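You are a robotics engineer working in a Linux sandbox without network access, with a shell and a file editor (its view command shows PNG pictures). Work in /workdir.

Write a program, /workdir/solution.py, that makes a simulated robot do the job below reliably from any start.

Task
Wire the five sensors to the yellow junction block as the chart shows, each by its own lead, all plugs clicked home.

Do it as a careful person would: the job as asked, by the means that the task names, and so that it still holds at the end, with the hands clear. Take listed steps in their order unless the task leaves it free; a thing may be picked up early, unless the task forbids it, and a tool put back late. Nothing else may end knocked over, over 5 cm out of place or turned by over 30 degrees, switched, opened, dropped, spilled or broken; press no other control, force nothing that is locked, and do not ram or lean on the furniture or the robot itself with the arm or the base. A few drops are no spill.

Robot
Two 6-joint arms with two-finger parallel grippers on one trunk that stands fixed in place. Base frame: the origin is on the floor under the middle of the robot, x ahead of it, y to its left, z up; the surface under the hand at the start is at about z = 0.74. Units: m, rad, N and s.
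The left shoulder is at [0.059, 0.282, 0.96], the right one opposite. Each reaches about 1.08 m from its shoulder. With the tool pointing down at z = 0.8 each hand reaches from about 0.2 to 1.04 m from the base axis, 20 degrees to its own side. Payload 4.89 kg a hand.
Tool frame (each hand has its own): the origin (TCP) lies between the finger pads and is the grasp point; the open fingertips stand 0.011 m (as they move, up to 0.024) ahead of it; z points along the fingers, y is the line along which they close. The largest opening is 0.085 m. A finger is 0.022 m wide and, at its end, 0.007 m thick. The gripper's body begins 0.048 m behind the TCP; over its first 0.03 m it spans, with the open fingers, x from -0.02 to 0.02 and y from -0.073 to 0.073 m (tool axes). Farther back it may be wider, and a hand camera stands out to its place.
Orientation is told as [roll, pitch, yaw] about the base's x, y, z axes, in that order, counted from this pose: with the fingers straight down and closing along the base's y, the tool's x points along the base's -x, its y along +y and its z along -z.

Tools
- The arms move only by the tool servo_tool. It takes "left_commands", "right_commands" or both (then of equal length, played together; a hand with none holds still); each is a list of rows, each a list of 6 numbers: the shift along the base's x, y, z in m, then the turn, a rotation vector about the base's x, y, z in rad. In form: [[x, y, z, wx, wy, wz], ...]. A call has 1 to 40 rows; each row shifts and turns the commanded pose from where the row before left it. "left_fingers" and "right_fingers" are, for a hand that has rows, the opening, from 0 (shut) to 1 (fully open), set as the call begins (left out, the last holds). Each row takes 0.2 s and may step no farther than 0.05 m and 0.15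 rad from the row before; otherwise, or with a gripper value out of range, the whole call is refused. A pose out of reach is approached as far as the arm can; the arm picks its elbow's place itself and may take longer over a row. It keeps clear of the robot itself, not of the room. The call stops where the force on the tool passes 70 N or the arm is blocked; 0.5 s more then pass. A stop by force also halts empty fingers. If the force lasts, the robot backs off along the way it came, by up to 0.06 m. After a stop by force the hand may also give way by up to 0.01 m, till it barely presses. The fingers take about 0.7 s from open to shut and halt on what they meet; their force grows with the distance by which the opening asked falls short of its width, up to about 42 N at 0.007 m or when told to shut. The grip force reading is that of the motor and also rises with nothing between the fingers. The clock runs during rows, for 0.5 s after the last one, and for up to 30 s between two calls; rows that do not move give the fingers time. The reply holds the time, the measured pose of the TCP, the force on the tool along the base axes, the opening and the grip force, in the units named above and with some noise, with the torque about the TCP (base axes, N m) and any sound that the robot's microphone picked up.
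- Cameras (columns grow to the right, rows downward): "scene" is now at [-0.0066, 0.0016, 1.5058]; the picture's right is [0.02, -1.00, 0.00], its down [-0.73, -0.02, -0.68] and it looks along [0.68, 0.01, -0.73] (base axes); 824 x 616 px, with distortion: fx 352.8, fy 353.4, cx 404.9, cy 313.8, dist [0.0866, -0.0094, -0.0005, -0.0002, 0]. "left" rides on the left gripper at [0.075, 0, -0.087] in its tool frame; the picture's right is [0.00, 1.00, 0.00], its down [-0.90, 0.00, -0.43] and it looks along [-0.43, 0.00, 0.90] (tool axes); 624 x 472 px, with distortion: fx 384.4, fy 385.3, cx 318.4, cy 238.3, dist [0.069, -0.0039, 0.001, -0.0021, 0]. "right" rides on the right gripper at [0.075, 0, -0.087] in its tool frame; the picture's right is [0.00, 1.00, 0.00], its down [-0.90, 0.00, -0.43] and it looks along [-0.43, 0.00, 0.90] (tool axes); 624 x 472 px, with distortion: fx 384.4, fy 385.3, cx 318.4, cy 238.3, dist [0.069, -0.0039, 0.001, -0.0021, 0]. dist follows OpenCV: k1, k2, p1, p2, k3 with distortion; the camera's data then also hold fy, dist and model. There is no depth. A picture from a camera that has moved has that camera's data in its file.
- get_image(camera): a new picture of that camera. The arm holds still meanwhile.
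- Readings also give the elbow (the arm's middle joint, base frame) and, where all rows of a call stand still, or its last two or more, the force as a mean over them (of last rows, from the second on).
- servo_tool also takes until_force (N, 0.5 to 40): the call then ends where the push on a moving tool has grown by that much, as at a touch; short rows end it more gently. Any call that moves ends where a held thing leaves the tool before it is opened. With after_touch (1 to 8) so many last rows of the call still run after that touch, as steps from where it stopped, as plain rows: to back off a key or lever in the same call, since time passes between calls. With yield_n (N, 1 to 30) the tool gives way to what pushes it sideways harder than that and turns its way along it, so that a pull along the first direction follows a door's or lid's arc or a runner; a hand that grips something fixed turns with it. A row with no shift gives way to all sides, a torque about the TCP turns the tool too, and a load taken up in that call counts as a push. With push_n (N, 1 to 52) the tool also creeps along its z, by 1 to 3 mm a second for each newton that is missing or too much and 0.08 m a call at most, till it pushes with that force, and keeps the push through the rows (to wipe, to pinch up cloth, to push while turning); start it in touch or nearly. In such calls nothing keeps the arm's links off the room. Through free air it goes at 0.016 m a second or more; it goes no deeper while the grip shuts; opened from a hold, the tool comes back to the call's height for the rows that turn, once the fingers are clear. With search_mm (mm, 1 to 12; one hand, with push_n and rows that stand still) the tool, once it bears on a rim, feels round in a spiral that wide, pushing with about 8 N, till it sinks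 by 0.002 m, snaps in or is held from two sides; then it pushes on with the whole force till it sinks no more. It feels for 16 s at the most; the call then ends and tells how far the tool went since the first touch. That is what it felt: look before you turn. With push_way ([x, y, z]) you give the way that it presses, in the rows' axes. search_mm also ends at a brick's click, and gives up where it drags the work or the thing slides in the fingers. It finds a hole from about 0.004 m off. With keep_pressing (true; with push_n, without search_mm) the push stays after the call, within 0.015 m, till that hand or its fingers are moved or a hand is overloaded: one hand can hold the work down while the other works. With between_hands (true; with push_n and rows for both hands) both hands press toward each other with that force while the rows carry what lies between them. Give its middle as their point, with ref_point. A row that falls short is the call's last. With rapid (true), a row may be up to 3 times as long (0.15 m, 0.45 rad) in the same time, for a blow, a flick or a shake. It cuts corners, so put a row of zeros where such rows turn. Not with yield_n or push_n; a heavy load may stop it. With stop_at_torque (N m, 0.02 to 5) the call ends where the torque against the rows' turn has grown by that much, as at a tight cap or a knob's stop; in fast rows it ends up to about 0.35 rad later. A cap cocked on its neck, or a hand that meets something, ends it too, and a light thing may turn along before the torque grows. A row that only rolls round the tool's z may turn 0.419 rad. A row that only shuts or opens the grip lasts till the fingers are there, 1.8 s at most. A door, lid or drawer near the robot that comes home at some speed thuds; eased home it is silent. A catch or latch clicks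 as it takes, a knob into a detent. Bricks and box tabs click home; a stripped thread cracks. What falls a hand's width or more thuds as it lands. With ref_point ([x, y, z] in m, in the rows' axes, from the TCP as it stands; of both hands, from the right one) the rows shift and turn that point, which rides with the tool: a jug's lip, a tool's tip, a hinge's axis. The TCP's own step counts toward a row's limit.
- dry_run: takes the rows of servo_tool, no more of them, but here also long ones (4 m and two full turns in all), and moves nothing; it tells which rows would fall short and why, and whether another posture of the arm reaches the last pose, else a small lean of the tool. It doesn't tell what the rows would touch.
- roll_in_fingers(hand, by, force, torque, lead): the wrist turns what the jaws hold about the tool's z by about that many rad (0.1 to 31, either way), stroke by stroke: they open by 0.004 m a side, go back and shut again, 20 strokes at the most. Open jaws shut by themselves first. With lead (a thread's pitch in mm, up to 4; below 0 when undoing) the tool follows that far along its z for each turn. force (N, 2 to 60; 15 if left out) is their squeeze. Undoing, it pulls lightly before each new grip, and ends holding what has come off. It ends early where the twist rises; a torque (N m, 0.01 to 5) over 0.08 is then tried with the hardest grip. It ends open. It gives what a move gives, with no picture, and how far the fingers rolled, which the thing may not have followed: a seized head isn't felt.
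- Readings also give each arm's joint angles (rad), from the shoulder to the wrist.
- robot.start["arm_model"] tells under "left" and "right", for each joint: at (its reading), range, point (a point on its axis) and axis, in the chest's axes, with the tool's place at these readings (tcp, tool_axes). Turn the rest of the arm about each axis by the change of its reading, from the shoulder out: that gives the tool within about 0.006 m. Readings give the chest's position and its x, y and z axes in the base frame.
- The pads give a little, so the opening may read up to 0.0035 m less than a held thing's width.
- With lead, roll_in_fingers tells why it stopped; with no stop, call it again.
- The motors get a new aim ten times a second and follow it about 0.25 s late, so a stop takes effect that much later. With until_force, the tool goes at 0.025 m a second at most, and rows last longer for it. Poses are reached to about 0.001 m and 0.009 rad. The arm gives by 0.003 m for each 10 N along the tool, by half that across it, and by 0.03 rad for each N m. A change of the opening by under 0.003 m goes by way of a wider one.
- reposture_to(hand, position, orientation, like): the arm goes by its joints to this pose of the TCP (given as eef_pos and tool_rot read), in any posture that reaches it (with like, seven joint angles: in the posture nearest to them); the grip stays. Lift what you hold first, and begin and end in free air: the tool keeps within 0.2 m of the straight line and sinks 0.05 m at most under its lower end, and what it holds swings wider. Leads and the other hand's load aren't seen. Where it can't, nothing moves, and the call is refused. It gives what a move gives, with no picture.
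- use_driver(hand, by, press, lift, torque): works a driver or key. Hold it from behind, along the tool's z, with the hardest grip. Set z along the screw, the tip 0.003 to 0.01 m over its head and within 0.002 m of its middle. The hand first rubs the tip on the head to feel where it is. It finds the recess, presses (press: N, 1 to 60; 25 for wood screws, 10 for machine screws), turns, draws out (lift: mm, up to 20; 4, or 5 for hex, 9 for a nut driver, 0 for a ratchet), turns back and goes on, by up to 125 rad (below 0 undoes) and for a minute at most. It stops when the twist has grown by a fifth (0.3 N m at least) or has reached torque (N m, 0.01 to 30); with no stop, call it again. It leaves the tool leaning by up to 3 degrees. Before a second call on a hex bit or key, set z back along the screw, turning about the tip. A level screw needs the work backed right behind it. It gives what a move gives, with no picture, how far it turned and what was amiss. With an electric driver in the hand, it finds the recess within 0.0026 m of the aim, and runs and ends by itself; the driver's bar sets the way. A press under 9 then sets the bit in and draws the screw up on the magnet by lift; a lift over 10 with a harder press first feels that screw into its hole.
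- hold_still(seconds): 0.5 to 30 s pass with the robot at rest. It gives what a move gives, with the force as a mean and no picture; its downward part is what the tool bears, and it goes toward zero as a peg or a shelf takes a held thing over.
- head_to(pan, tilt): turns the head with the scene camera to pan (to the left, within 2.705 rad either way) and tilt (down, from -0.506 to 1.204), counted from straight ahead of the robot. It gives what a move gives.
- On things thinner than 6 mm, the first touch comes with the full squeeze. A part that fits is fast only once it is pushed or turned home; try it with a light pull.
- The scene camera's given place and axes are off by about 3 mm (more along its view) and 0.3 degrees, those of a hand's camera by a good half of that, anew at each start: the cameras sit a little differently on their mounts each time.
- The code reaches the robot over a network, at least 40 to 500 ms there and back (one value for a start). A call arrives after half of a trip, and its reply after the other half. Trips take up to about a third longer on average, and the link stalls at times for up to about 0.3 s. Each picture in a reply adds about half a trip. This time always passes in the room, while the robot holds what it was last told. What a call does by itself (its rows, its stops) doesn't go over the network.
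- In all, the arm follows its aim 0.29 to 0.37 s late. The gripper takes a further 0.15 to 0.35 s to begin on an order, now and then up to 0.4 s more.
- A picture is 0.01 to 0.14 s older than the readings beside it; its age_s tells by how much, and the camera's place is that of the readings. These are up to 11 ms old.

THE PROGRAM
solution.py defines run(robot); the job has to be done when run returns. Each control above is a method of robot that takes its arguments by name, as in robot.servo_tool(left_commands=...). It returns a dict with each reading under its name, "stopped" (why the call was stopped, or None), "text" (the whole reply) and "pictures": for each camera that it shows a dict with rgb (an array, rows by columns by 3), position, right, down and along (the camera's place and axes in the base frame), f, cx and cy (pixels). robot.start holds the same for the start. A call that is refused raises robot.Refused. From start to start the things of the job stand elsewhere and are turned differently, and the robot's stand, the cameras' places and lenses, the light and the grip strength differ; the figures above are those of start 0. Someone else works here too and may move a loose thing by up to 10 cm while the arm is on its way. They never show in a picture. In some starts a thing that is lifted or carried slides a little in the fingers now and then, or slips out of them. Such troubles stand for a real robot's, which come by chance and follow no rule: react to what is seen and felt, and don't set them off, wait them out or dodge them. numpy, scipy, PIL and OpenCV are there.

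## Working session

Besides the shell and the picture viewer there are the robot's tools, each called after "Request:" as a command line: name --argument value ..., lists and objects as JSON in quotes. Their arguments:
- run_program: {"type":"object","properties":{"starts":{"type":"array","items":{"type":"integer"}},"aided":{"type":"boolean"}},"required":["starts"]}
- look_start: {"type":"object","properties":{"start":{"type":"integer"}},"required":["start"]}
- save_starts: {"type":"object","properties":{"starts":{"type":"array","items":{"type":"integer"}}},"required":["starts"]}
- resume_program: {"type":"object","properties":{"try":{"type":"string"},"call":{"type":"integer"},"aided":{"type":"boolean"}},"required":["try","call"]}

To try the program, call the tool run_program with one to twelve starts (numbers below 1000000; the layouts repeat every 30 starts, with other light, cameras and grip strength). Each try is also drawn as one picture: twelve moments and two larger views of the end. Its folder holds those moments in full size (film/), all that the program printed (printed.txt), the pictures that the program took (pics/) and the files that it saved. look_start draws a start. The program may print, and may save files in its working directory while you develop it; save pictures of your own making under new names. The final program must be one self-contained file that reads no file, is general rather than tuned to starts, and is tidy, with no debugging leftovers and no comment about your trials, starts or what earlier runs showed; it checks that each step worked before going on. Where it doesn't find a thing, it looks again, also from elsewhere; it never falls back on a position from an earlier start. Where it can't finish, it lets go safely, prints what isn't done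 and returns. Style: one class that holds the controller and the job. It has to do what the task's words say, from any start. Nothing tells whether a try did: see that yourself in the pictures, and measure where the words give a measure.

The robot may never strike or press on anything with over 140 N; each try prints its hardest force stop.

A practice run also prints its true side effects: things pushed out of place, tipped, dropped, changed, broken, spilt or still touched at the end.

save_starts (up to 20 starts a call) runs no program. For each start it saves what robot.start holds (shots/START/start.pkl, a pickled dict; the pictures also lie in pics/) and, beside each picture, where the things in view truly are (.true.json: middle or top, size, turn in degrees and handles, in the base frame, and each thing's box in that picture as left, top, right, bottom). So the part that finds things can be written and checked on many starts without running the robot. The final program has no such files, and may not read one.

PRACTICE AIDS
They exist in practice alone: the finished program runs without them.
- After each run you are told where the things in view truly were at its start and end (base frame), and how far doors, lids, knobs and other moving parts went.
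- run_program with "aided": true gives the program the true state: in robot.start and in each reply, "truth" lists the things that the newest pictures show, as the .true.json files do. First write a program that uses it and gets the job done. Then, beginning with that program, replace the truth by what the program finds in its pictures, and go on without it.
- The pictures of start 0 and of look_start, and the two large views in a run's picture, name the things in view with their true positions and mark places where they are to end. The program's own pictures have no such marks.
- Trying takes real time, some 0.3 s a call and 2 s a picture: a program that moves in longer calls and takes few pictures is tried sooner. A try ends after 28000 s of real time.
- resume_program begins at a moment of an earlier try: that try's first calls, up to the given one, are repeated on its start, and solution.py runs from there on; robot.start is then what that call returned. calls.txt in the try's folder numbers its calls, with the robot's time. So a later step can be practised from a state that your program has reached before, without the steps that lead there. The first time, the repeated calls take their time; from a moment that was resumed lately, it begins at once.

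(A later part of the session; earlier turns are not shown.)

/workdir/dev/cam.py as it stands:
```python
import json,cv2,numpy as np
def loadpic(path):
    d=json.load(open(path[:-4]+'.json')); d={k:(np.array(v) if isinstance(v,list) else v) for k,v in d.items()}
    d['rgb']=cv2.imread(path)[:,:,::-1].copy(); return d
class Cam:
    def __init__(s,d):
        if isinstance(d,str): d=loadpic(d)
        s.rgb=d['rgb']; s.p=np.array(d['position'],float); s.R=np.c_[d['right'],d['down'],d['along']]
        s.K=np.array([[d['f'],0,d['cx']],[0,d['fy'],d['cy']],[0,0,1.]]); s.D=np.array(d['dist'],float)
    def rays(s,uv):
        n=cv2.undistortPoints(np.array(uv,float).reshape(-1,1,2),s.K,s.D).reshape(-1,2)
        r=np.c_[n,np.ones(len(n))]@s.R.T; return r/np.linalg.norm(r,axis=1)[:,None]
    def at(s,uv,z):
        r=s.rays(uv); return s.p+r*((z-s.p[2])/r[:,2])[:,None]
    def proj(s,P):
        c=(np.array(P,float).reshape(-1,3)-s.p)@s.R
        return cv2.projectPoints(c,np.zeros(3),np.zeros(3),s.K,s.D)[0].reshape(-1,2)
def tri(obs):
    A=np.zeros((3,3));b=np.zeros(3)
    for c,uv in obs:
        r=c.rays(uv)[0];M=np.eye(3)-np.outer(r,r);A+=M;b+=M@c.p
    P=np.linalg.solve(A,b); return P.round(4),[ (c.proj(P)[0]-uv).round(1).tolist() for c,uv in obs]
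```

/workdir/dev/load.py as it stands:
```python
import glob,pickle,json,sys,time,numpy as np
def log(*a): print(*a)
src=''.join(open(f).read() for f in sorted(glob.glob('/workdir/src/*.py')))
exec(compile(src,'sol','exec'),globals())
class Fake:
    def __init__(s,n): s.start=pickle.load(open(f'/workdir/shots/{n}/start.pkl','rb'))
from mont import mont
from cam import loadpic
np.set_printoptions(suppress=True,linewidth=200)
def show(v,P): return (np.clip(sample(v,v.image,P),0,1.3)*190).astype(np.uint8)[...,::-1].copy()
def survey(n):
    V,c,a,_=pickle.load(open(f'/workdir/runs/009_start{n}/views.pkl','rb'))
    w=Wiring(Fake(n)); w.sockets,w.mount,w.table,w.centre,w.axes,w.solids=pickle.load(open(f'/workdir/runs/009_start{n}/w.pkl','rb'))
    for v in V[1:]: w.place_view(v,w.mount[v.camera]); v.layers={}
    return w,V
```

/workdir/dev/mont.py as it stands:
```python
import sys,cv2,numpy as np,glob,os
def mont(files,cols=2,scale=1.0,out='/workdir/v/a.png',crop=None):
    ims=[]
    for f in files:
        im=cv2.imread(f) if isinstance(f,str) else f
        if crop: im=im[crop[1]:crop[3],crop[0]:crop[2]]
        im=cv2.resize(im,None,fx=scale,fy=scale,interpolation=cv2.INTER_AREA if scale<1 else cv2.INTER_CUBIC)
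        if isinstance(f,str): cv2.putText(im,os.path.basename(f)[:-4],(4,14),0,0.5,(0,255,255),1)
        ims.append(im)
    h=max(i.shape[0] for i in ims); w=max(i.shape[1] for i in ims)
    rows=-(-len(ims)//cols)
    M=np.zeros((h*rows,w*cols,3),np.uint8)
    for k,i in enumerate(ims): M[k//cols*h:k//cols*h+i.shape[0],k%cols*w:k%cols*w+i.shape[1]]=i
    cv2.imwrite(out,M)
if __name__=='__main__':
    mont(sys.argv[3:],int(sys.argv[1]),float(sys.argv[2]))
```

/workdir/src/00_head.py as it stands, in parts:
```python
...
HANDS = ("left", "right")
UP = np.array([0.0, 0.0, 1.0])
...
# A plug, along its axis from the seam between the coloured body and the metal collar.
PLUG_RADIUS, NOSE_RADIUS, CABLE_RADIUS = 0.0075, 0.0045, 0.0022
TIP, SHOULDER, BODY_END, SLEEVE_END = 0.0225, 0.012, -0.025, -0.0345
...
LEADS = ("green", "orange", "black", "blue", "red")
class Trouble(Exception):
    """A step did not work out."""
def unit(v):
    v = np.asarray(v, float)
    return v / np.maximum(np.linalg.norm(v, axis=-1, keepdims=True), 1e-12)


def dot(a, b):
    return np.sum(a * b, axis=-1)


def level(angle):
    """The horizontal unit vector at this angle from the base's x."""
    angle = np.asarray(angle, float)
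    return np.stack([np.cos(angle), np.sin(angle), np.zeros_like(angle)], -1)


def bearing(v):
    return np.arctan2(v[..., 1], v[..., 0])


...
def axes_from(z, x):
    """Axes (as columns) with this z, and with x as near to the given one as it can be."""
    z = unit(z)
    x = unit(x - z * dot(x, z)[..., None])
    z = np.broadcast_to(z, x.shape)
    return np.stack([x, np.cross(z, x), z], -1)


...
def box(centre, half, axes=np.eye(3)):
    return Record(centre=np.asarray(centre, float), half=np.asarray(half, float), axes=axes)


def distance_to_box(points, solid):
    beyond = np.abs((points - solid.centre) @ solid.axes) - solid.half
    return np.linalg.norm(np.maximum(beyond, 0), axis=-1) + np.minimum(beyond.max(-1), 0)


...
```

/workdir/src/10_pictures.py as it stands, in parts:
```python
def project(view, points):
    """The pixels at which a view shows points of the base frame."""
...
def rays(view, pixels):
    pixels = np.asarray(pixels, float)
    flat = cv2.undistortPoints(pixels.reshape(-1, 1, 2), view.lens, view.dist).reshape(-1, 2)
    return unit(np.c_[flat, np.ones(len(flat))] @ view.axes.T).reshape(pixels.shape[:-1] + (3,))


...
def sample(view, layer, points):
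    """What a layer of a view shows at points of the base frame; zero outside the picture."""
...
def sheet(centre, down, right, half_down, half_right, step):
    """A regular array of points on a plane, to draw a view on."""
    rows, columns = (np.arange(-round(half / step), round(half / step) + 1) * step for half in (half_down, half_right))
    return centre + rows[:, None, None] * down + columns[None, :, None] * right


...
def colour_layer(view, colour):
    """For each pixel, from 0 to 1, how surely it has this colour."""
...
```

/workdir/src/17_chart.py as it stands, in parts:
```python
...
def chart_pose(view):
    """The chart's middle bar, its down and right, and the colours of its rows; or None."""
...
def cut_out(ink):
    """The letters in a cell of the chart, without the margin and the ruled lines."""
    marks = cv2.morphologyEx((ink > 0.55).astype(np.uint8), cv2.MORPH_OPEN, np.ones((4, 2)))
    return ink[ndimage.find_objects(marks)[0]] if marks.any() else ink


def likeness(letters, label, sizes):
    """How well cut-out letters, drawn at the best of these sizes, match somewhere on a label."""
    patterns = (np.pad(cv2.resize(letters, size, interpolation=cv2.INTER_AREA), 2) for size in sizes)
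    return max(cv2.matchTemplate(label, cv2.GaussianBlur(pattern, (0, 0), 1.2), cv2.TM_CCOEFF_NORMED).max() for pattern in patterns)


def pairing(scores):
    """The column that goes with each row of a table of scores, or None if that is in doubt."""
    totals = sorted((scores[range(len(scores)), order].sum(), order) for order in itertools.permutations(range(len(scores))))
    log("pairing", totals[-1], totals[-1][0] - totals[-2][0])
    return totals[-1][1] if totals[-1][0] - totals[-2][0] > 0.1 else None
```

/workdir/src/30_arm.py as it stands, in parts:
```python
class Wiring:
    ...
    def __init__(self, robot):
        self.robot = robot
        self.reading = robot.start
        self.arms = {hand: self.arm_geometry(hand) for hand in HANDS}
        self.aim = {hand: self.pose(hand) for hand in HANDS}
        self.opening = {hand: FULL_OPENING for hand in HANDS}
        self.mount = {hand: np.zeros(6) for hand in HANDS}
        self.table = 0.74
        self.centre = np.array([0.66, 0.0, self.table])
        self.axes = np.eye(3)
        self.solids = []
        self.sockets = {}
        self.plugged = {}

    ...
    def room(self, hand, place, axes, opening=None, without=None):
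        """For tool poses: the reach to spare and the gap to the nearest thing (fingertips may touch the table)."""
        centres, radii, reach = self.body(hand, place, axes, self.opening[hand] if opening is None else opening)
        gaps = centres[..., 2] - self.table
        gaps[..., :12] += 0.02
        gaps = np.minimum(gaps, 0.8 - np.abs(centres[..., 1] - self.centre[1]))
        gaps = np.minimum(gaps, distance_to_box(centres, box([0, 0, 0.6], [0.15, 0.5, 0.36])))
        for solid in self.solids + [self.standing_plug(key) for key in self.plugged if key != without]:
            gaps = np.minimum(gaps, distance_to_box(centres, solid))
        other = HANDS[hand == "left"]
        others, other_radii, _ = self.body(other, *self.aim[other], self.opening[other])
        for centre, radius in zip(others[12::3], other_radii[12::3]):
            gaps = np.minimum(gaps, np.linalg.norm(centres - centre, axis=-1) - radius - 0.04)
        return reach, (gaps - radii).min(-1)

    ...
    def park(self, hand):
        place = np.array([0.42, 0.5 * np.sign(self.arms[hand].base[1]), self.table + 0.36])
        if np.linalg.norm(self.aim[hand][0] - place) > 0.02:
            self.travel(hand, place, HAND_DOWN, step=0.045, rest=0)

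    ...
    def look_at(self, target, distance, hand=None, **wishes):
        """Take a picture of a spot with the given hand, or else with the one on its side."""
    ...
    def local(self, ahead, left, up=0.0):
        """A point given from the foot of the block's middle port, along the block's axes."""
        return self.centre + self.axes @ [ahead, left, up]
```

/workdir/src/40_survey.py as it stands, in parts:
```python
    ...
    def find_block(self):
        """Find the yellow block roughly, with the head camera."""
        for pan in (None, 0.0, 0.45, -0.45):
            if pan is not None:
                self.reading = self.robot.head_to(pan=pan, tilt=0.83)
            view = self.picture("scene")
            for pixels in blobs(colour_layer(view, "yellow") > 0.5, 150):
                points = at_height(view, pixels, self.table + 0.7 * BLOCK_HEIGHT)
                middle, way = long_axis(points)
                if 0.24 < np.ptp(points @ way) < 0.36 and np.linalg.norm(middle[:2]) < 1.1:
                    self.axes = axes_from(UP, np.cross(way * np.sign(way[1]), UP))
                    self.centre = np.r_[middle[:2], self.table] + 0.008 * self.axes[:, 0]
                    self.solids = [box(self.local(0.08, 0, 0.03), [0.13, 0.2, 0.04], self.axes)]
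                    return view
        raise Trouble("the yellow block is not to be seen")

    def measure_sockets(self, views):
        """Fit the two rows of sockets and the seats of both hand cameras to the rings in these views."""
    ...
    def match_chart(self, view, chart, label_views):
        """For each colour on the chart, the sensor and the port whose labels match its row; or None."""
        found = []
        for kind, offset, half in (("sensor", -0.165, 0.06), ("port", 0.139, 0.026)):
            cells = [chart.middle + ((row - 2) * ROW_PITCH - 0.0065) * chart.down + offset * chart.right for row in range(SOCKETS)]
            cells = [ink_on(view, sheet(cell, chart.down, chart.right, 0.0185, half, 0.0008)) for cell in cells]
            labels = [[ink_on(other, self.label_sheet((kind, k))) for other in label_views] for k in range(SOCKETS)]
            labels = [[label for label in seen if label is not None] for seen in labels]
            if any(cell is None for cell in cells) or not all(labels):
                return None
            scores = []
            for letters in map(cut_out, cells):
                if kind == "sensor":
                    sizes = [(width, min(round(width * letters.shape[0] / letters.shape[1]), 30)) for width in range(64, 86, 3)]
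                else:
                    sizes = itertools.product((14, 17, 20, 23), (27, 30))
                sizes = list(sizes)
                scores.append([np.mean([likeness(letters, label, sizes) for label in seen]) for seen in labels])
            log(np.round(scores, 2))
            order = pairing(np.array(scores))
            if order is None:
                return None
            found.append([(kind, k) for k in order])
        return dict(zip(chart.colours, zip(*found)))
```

```bash
cd /workdir; python - <<'EOF'
s=open('src/40_survey.py').read()
old=s[s.index("            scores = []\n"):s.index("            if order is None:")]
new='''            cells = [cut_out(cell) for cell in cells]
            if kind == "sensor":
                sizes = [[(width, min(round(width * len(cell) / len(cell.T)), 30)) for width in range(64, 86, 3)] for cell in cells]
            else:
                sizes = [list(itertools.product((14, 17, 20, 23), (27, 30)))] * len(cells)
            scores = [max(([likeness(cell, label, size) for cell, size in zip(cells, sizes)] for label in seen), key=max) for seen in labels]
            order = pairing(np.array(scores).T)
'''
s=s.replace(old,new)
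s+='''
    def read_chart(self, label_views):
        """Find the chart, note it as an obstacle, and read which lead joins which sockets."""
        spot, chart = self.local(0.33, 0, 0.12), None
        for hand, distance, aside in (("left", 0.56, 0), ("right", 0.5, 0), ("left", 0.5, 0.2), ("right", 0.5, -0.2),
                                      ("left", 0.44, 0), ("right", 0.6, 0)):
            target = spot + (aside * self.axes[:, 1] if chart is None else 0)
            view = self.look_at(target, distance, hand, along=unit(self.axes[:, 0] - 0.75 * UP), downward=0, raised=0.05)
            seen = chart_pose(view)
            if seen is None:
                continue
            chart = seen
            spot = chart.middle - 0.024 * chart.right
            back = np.cross(UP, chart.right)
            self.chart = [box(spot - 0.033 * chart.down, [0.005, 0.215, 0.155], axes_from(-chart.down, back)),
                          box(np.r_[spot[:2], self.table + 0.05] + 0.07 * back, [0.06, 0.21, 0.06], axes_from(UP, back))]
            wiring = self.match_chart(view, chart, label_views)
            if wiring:
                return wiring
        raise Trouble("the chart cannot be read")

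    def survey(self):
        """Measure the sockets from several sides with both hands, then read the chart."""
        for hand in HANDS:
            self.park(hand)
        self.find_block()
        views, middle = [], self.local(0.062, 0, 0.04)
        for extra in (0.0, 0.04):
            for hand, side in zip(HANDS, (1, -1)):
                views.append(self.look_at(middle, 0.28 + extra, hand, along=0.7 * self.axes[:, 0] - UP, downward=0, raised=0.06))
                views += [self.look_at(middle, 0.27 + extra, hand, downward=side * toward, raised=0.0) for toward in (1.57, -1.4)]
            try:
                self.measure_sockets(views)
                return self.read_chart(views)
            except Trouble as trouble:
                reason = trouble
        raise reason
'''
s=s.replace('''[0.13, 0.2, 0.04], self.axes)]
''','''[0.13, 0.2, 0.04], self.axes)]
                    self.chart = [box(self.local(0.4, 0, 0.13), [0.14, 0.45, 0.14], self.axes)]
''').replace("                    return view\n        raise Trouble(\"the yellow","                    return\n        raise Trouble(\"the yellow")
open('src/40_survey.py','w').write(s)
s=open('src/30_arm.py').read()
s=s.replace("        self.solids = []\n","        self.solids = []\n        self.chart = []\n").replace("in self.solids + [self.standing","in self.solids + self.chart + [self.standing")
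open('src/30_arm.py','w').write(s)
s=open('src/00_head.py').read()
s=s.replace("PLUG_RADIUS, NOSE_RADIUS, CABLE_RADIUS = 0.0075, 0.0045, 0.0022","PLUG_RADIUS, NOSE_RADIUS, SLEEVE_RADIUS, CABLE_RADIUS = 0.0075, 0.0045, 0.0048, 0.0022")
open('src/00_head.py','w').write(s)
EOF
cat > src/20_plugs.py <<'EOF'


def plug_cover(view, ways, seam, way, blur):
    """For rays of a view, how much of each meets a plug's coloured part, its metal, and what lies behind it."""
    side = np.cross(way, ways)
    sine = np.maximum(np.linalg.norm(side, axis=-1), 0.05)
    cosine, offset = dot(ways, way), view.place - seam
    across = np.abs(dot(side, offset)) / sine
    along = (dot(offset, way) - cosine * dot(ways, offset)) / sine ** 2

    def edge(margin):
        return 0.5 + 0.5 * np.tanh(margin / blur)

    def chord(radius):
        return np.sqrt(np.maximum(radius ** 2 - across ** 2, 1e-10)) / sine

    def cylinder(radius, first, last):
        spread = chord(radius) * np.abs(cosine)
        return edge(radius - across) * edge((along + spread - first) * sine) * edge((last - along + spread) * sine)

    thick = cylinder(PLUG_RADIUS, BODY_END, SHOULDER)
    body = thick * edge((chord(PLUG_RADIUS) * cosine - along) * sine)
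    coloured = body + (1 - thick) * cylinder(SLEEVE_RADIUS, SLEEVE_END, BODY_END + 0.005)
    metal = thick - body + (1 - thick) * cylinder(NOSE_RADIUS, SHOULDER - 0.005, TIP)
    return coloured, metal, (1 - coloured) * edge(SLEEVE_END - along)


def plug_pixels(view, seam, way, margin):
    """The pixels on and near a plug that nothing of the robot hides."""
    ends = project(view, [seam + SLEEVE_END * way, seam + TIP * way]).round().astype(int)
    scale = view.lens[0, 0] / dot(seam - view.place, view.axes[:, 2])
    mask = np.zeros(view.clear.shape, np.uint8)
    cv2.line(mask, tuple(ends[0].tolist()), tuple(ends[1].tolist()), 1, max(round(2 * (PLUG_RADIUS + margin) * scale), 1))
    return np.nonzero(mask * view.clear)


def fit_lying_plug(view, colour, seam, heading):
    """Refine a lying plug's place and heading; its doubt is the share of it that does not fit."""
    rows, columns = plug_pixels(view, seam, level(heading), 0.005)
    if len(rows) < 100:
        return None
    ways, shown = rays(view, np.c_[columns, rows]), colour_layer(view, colour)[rows, columns]
    blur = max(1.2 * np.linalg.norm(seam - view.place) / view.lens[0, 0], 0.0007)

    def compare(values):
        coloured, metal, behind = plug_cover(view, ways, seam + [*values[:2], 0], level(heading + 40 * values[2]), blur)
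        if colour == "black":
            return (coloured + 0.35 * metal - shown) * (1 - 0.9 * behind) * (1 - 0.4 * metal), coloured
        return (coloured - shown) * (1 - 0.9 * behind), coloured

    values = least_squares(lambda v: compare(v)[0], np.zeros(3), x_scale=1e-3, loss="soft_l1", f_scale=0.3, max_nfev=15).x
    errors, coloured = compare(values)
    return Record(colour=colour, seam=seam + [*values[:2], 0], way=level(heading + 40 * values[2]),
                  doubt=np.sum(errors ** 2) / max(coloured.sum(), 1))


def lying_plugs(view, colour, near, reach, free):
    """The plugs of a colour that lie flat within reach of a point, the surest first."""
    step = 0.001
    points = sheet(near, level(0), level(np.pi / 2), reach, reach, step)
    drawn = sample(view, colour_layer(view, colour), points)
    drawn[(points - view.place) @ view.axes[:, 2] < 0.05] = 0
    thick, wide = (cv2.blur(drawn, (size, size)) for size in (11, 35))
    hopeful = (thick > 0.62) & (wide < 0.72)
    hopeful[hopeful] = free(points[hopeful])
    headings = np.radians(np.arange(0, 360, 6))
    marks = [(s, t, 1 / 9) for s in (-0.022, -0.0125, -0.003) for t in (-0.0045, 0, 0.0045)]
    marks += [(-0.030, 0, 0.25), (-0.039, 0, 0.2), (0.005, 0, -0.2), (0.009, 0, -0.1), (0.029, 0, -0.1)]
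    marks += [(s, side * t, -0.09) for s, t in ((-0.02, 0.011), (-0.005, 0.011), (-0.034, 0.0085), (0.017, 0.0085)) for side in (-1, 1)]
    marks = np.array(marks)
    offsets = (marks[:, 0, None] + 0.0125) * level(headings)[:, None] + marks[:, 1, None] * level(headings + np.pi / 2)[:, None]
    spots = points[::2, ::2][hopeful[::2, ::2]][:4000]
    if not len(spots):
        return []
    scores = sample(view, colour_layer(view, colour), spots[:, None, None] + offsets) @ marks[:, 2]
    plugs = []
    for _ in range(6):
        spot, turn = np.unravel_index(np.argmax(scores), scores.shape)
        if scores[spot, turn] < 0.6:
            break
        scores[np.linalg.norm(spots - spots[spot], axis=1) < 0.013] = 0
        fits = [fit_lying_plug(view, colour, spots[spot] + 0.0125 * level(heading), heading) for heading in headings[turn] + np.array([0, np.pi])]
        plugs += sorted(filter(None, fits), key=lambda plug: plug.doubt)[:1]
    return sorted(plugs, key=lambda plug: plug.doubt)
EOF
cat >> src/40_survey.py <<'EOF'

    # ---------------------------------------------------------------- finding plugs

    def on_open_table(self, points):
        return np.all([distance_to_box(points, solid) > 0.004 for solid in self.solids + self.chart], 0)

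    def plugs_in(self, view, colour, near, reach):
        near = np.r_[near[:2], self.table + PLUG_RADIUS]
        return lying_plugs(view, colour, near, reach, self.on_open_table)
EOF
cd dev; cat > t4.py <<'EOF'
from load import *
ims=[]
for n in (5,13,18,24):
    w,V=survey(n)
    T=[t for t in json.load(open(f'/workdir/shots/{n}/pics/000_scene.true.json'))['things'] if 'plug' in t['name']]
    for i,s in ((5,1),(10,-1)):
        v=V[i]; im=v.rgb[...,::-1].copy()
        for c in LEADS:
            t0=time.time()
            for p in w.plugs_in(v,c,w.local(0.06,s*0.29,0),0.3):
                cen=p.seam-0.006*p.way
                t=min(T,key=lambda t:np.linalg.norm(t['centre']-cen)); e=(cen-t['centre'])*1000
                print(n,c,'doubt %.2f'%p.doubt,t['name'],'ax %.1f lat %.1f'%(dot(e,p.way),np.cross(p.way,e)[2]),'yaw %.1f'%((np.degrees(bearing(p.way))-t['yaw'])%180-90),'%.2fs'%(time.time()-t0))
                a,b=project(v,[p.seam,p.seam+0.04*p.way]).astype(int); cv2.line(im,tuple(a.tolist()),tuple(b.tolist()),(0,255,255) if p.doubt<0.3 else (255,0,255),1)
        ims.append(im)
mont(ims,4,0.8)
EOF
python t4.py
```

```text
5 green doubt 0.05 green plug ax -0.4 lat -0.0 yaw -0.5 0.57s
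5 green doubt 0.06 green plug ax -0.4 lat -0.0 yaw -0.5 0.57s
5 black doubt 0.03 green plug ax 109.8 lat -188.7 yaw 12.5 1.68s
5 black doubt 0.03 green plug ax 100.3 lat -192.5 yaw 15.3 1.68s
5 black doubt 0.09 black plug ax 0.7 lat 0.3 yaw 0.1 1.68s
5 black doubt 0.10 black plug ax 0.5 lat -0.4 yaw -1.2 1.68s
5 black doubt 0.13 green plug ax 139.8 lat -105.1 yaw -40.2 1.68s
5 black doubt 0.39 green plug ax 142.9 lat -10.3 yaw -83.2 1.70s
5 red doubt 0.04 red plug ax 0.1 lat 0.5 yaw -0.2 0.84s
5 red doubt 0.04 red plug ax 0.1 lat 0.5 yaw -0.2 0.84s
5 red doubt 0.04 red plug ax -0.0 lat 0.4 yaw -0.2 0.84s
5 red doubt 0.04 red plug ax -0.0 lat 0.4 yaw -0.2 0.84s
5 orange doubt 0.03 orange plug ax 2.0 lat 0.9 yaw -0.3 0.72s
5 orange doubt 0.03 orange plug ax 2.0 lat 0.9 yaw -0.3 0.72s
5 orange doubt 0.03 orange plug ax 1.6 lat 0.8 yaw -1.3 0.72s
5 orange doubt 0.03 orange plug ax 1.6 lat 0.8 yaw -1.3 0.72s
5 black doubt 0.03 black plug ax -297.2 lat -41.6 yaw 45.4 1.43s
5 black doubt 0.05 green plug ax -232.1 lat 65.3 yaw -34.8 1.43s
5 black doubt 0.12 blue plug ax 217.2 lat -155.5 yaw 36.0 1.43s
5 black doubt 0.16 orange plug ax 31.9 lat 49.0 yaw 81.8 1.43s
5 black doubt 0.16 blue plug ax -116.9 lat 233.6 yaw 48.9 1.43s
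5 black doubt 0.17 orange plug ax 31.8 lat 50.0 yaw 79.8 1.43s
5 blue doubt 0.04 blue plug ax 0.2 lat 1.6 yaw 0.4 0.74s
5 blue doubt 0.04 blue plug ax 0.2 lat 1.6 yaw 0.4 0.74s
5 blue doubt 0.04 blue plug ax 0.5 lat 0.8 yaw 0.2 0.74s
5 blue doubt 0.05 blue plug ax 0.5 lat 0.8 yaw 0.2 0.74s
13 green doubt 0.05 green plug ax 0.2 lat -1.8 yaw -1.1 0.80s
13 green doubt 0.06 green plug ax 0.2 lat -1.8 yaw -1.1 0.80s
13 green doubt 0.06 green plug ax 0.0 lat -1.2 yaw 0.0 0.80s
13 green doubt 0.06 green plug ax 0.0 lat -1.2 yaw -0.0 0.80s
13 black doubt 0.03 blue plug ax -267.9 lat 31.3 yaw 47.8 1.38s
13 black doubt 0.09 black plug ax -0.5 lat 0.3 yaw 2.6 1.38s
13 black doubt 0.10 black plug ax -0.6 lat 0.4 yaw 2.8 1.38s
13 black doubt 0.19 green plug ax 150.3 lat 74.7 yaw -39.3 1.38s
13 black doubt 0.19 black plug ax -1.4 lat 0.0 yaw -0.5 1.38s
13 black doubt 0.40 black plug ax 27.1 lat -1.9 yaw 3.6 1.38s
13 red doubt 0.04 red plug ax 0.1 lat -1.2 yaw 0.6 0.77s
13 red doubt 0.04 red plug ax 0.1 lat -1.2 yaw 0.6 0.77s
13 red doubt 0.04 red plug ax 0.0 lat -1.0 yaw 0.4 0.77s
13 red doubt 0.04 red plug ax 0.0 lat -1.0 yaw 0.4 0.77s
13 orange doubt 0.03 orange plug ax -1.1 lat -1.6 yaw -1.9 1.20s
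13 orange doubt 0.04 orange plug ax -1.4 lat -0.8 yaw 0.3 1.20s
13 orange doubt 0.04 orange plug ax -0.8 lat -1.8 yaw -0.2 1.20s
13 orange doubt 0.04 orange plug ax -1.4 lat -0.8 yaw 0.3 1.20s
13 orange doubt 0.04 orange plug ax -0.8 lat -1.8 yaw -0.3 1.20s
13 orange doubt 0.05 orange plug ax -1.4 lat -0.8 yaw 0.3 1.20s
13 black doubt 0.08 blue plug ax 209.1 lat -155.6 yaw 14.9 1.49s
13 black doubt 0.09 blue plug ax 86.7 lat 241.3 yaw 87.0 1.49s
13 black doubt 0.13 blue plug ax 141.7 lat 218.3 yaw -80.0 1.49s
13 black doubt 0.17 orange plug ax 60.3 lat 35.7 yaw -57.5 1.50s
13 black doubt 0.18 orange plug ax 58.3 lat 35.0 yaw -56.8 1.50s
13 black doubt 0.33 orange plug ax -1.6 lat -62.3 yaw 77.6 1.50s
13 blue doubt 0.05 blue plug ax -1.5 lat -0.8 yaw -0.1 0.75s
13 blue doubt 0.05 blue plug ax -1.5 lat -0.8 yaw -0.1 0.75s
13 blue doubt 0.05 blue plug ax -1.4 lat -0.2 yaw -0.6 0.75s
13 blue doubt 0.05 blue plug ax -1.4 lat -0.2 yaw -0.6 0.75s
18 green doubt 0.06 green plug ax -1.0 lat 0.6 yaw -0.2 0.72s
18 green doubt 0.06 green plug ax -1.0 lat 0.6 yaw -0.2 0.72s
18 green doubt 0.06 green plug ax -1.3 lat 0.8 yaw -0.2 0.72s
18 green doubt 0.06 green plug ax -1.3 lat 0.8 yaw 0.0 0.72s
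18 black doubt 0.02 orange plug ax -294.5 lat -11.4 yaw -42.7 1.36s
18 black doubt 0.04 blue plug ax -144.9 lat -14.8 yaw 63.8 1.36s
18 black doubt 0.10 black plug ax -0.9 lat -0.1 yaw -0.5 1.36s
18 black doubt 0.11 black plug ax 0.1 lat 1.2 yaw 2.7 1.36s
18 black doubt 0.14 green plug ax 85.7 lat -43.4 yaw 11.9 1.36s
18 black doubt 0.30 green plug ax -38.9 lat -76.5 yaw -76.0 1.36s
18 red doubt 0.04 red plug ax -0.2 lat 0.9 yaw 0.0 0.97s
18 red doubt 0.04 red plug ax -0.2 lat 0.9 yaw 0.0 0.97s
18 red doubt 0.04 red plug ax -0.3 lat 1.0 yaw 0.1 0.97s
18 red doubt 0.04 red plug ax -0.3 lat 1.0 yaw 0.1 0.97s
18 red doubt 0.43 green plug ax -155.0 lat -3.6 yaw -3.8 0.97s
18 orange doubt 0.03 orange plug ax -1.1 lat -0.1 yaw -0.4 0.92s
18 orange doubt 0.03 orange plug ax -1.1 lat -0.1 yaw -0.5 0.92s
18 orange doubt 0.04 orange plug ax -1.2 lat -0.1 yaw 0.1 0.92s
18 orange doubt 0.04 orange plug ax -1.1 lat -0.1 yaw 0.2 0.92s
18 orange doubt 0.04 orange plug ax -1.1 lat -0.1 yaw -0.0 0.92s
18 black doubt 0.03 blue plug ax 23.9 lat 161.9 yaw -16.0 1.70s
18 black doubt 0.15 blue plug ax 82.9 lat 48.3 yaw -74.6 1.70s
18 black doubt 0.15 orange plug ax 22.4 lat 66.3 yaw -85.9 1.70s
18 black doubt 0.15 orange plug ax 22.3 lat 66.3 yaw -85.9 1.70s
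18 black doubt 0.18 blue plug ax 148.1 lat -30.3 yaw 1.6 1.70s
18 black doubt 0.25 blue plug ax -126.5 lat -10.8 yaw 4.6 1.70s
18 blue doubt 0.44 blue plug ax 172.0 lat 115.9 yaw -35.5 1.08s
18 blue doubt 0.59 blue plug ax -92.0 lat -11.4 yaw -1.1 1.08s
18 blue doubt 0.60 blue plug ax -80.8 lat -10.3 yaw -1.5 1.08s
18 blue doubt 0.61 blue plug ax 108.0 lat -2.3 yaw 4.8 1.08s
18 blue doubt 0.63 blue plug ax -101.5 lat -27.8 yaw -8.9 1.08s
18 blue doubt 0.66 blue plug ax 158.2 lat 6.7 yaw 1.2 1.08s
24 black doubt 0.04 green plug ax 55.1 lat -144.0 yaw 27.6 1.22s
24 black doubt 0.05 green plug ax 55.8 lat -144.1 yaw 27.3 1.22s
24 black doubt 0.08 black plug ax 1.4 lat -0.7 yaw 2.0 1.22s
24 black doubt 0.08 black plug ax 1.1 lat -0.8 yaw -1.5 1.22s
24 black doubt 0.12 green plug ax -27.7 lat -42.3 yaw -14.3 1.22s
24 black doubt 0.28 green plug ax 75.7 lat -49.3 yaw -83.6 1.22s
24 red doubt 0.04 red plug ax 1.1 lat 0.2 yaw 0.4 0.79s
24 red doubt 0.04 red plug ax 1.0 lat 0.2 yaw 0.4 0.79s
24 red doubt 0.04 red plug ax 1.7 lat -0.3 yaw 0.2 0.79s
24 red doubt 0.04 red plug ax 1.7 lat -0.3 yaw 0.2 0.79s
24 red doubt 0.45 black plug ax 196.4 lat -57.2 yaw 14.2 0.79s
24 orange doubt 0.05 orange plug ax 0.2 lat -0.4 yaw 0.9 0.77s
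24 orange doubt 0.05 orange plug ax 0.6 lat -0.5 yaw 0.1 0.77s
24 orange doubt 0.05 orange plug ax 0.2 lat -0.6 yaw 0.4 0.77s
24 orange doubt 0.05 orange plug ax 0.6 lat -0.5 yaw 0.1 0.77s
24 black doubt 0.04 green plug ax -135.5 lat 5.1 yaw -44.1 1.53s
24 black doubt 0.15 blue plug ax 250.4 lat -157.9 yaw 0.3 1.53s
24 black doubt 0.17 blue plug ax 124.8 lat 277.6 yaw 78.1 1.53s
24 black doubt 0.21 blue plug ax 255.6 lat 64.2 yaw 64.2 1.53s
24 black doubt 0.25 orange plug ax 53.6 lat 75.6 yaw -69.0 1.53s
24 black doubt 0.26 orange plug ax 56.3 lat 75.5 yaw -68.8 1.53s
24 blue doubt 0.05 blue plug ax 0.1 lat -0.5 yaw 0.8 0.67s
24 blue doubt 0.05 blue plug ax 0.1 lat -0.5 yaw 0.8 0.67s
24 blue doubt 0.05 blue plug ax 0.1 lat -0.4 yaw -0.0 0.67s
24 blue doubt 0.05 blue plug ax 0.1 lat -0.4 yaw -0.0 0.67s
```

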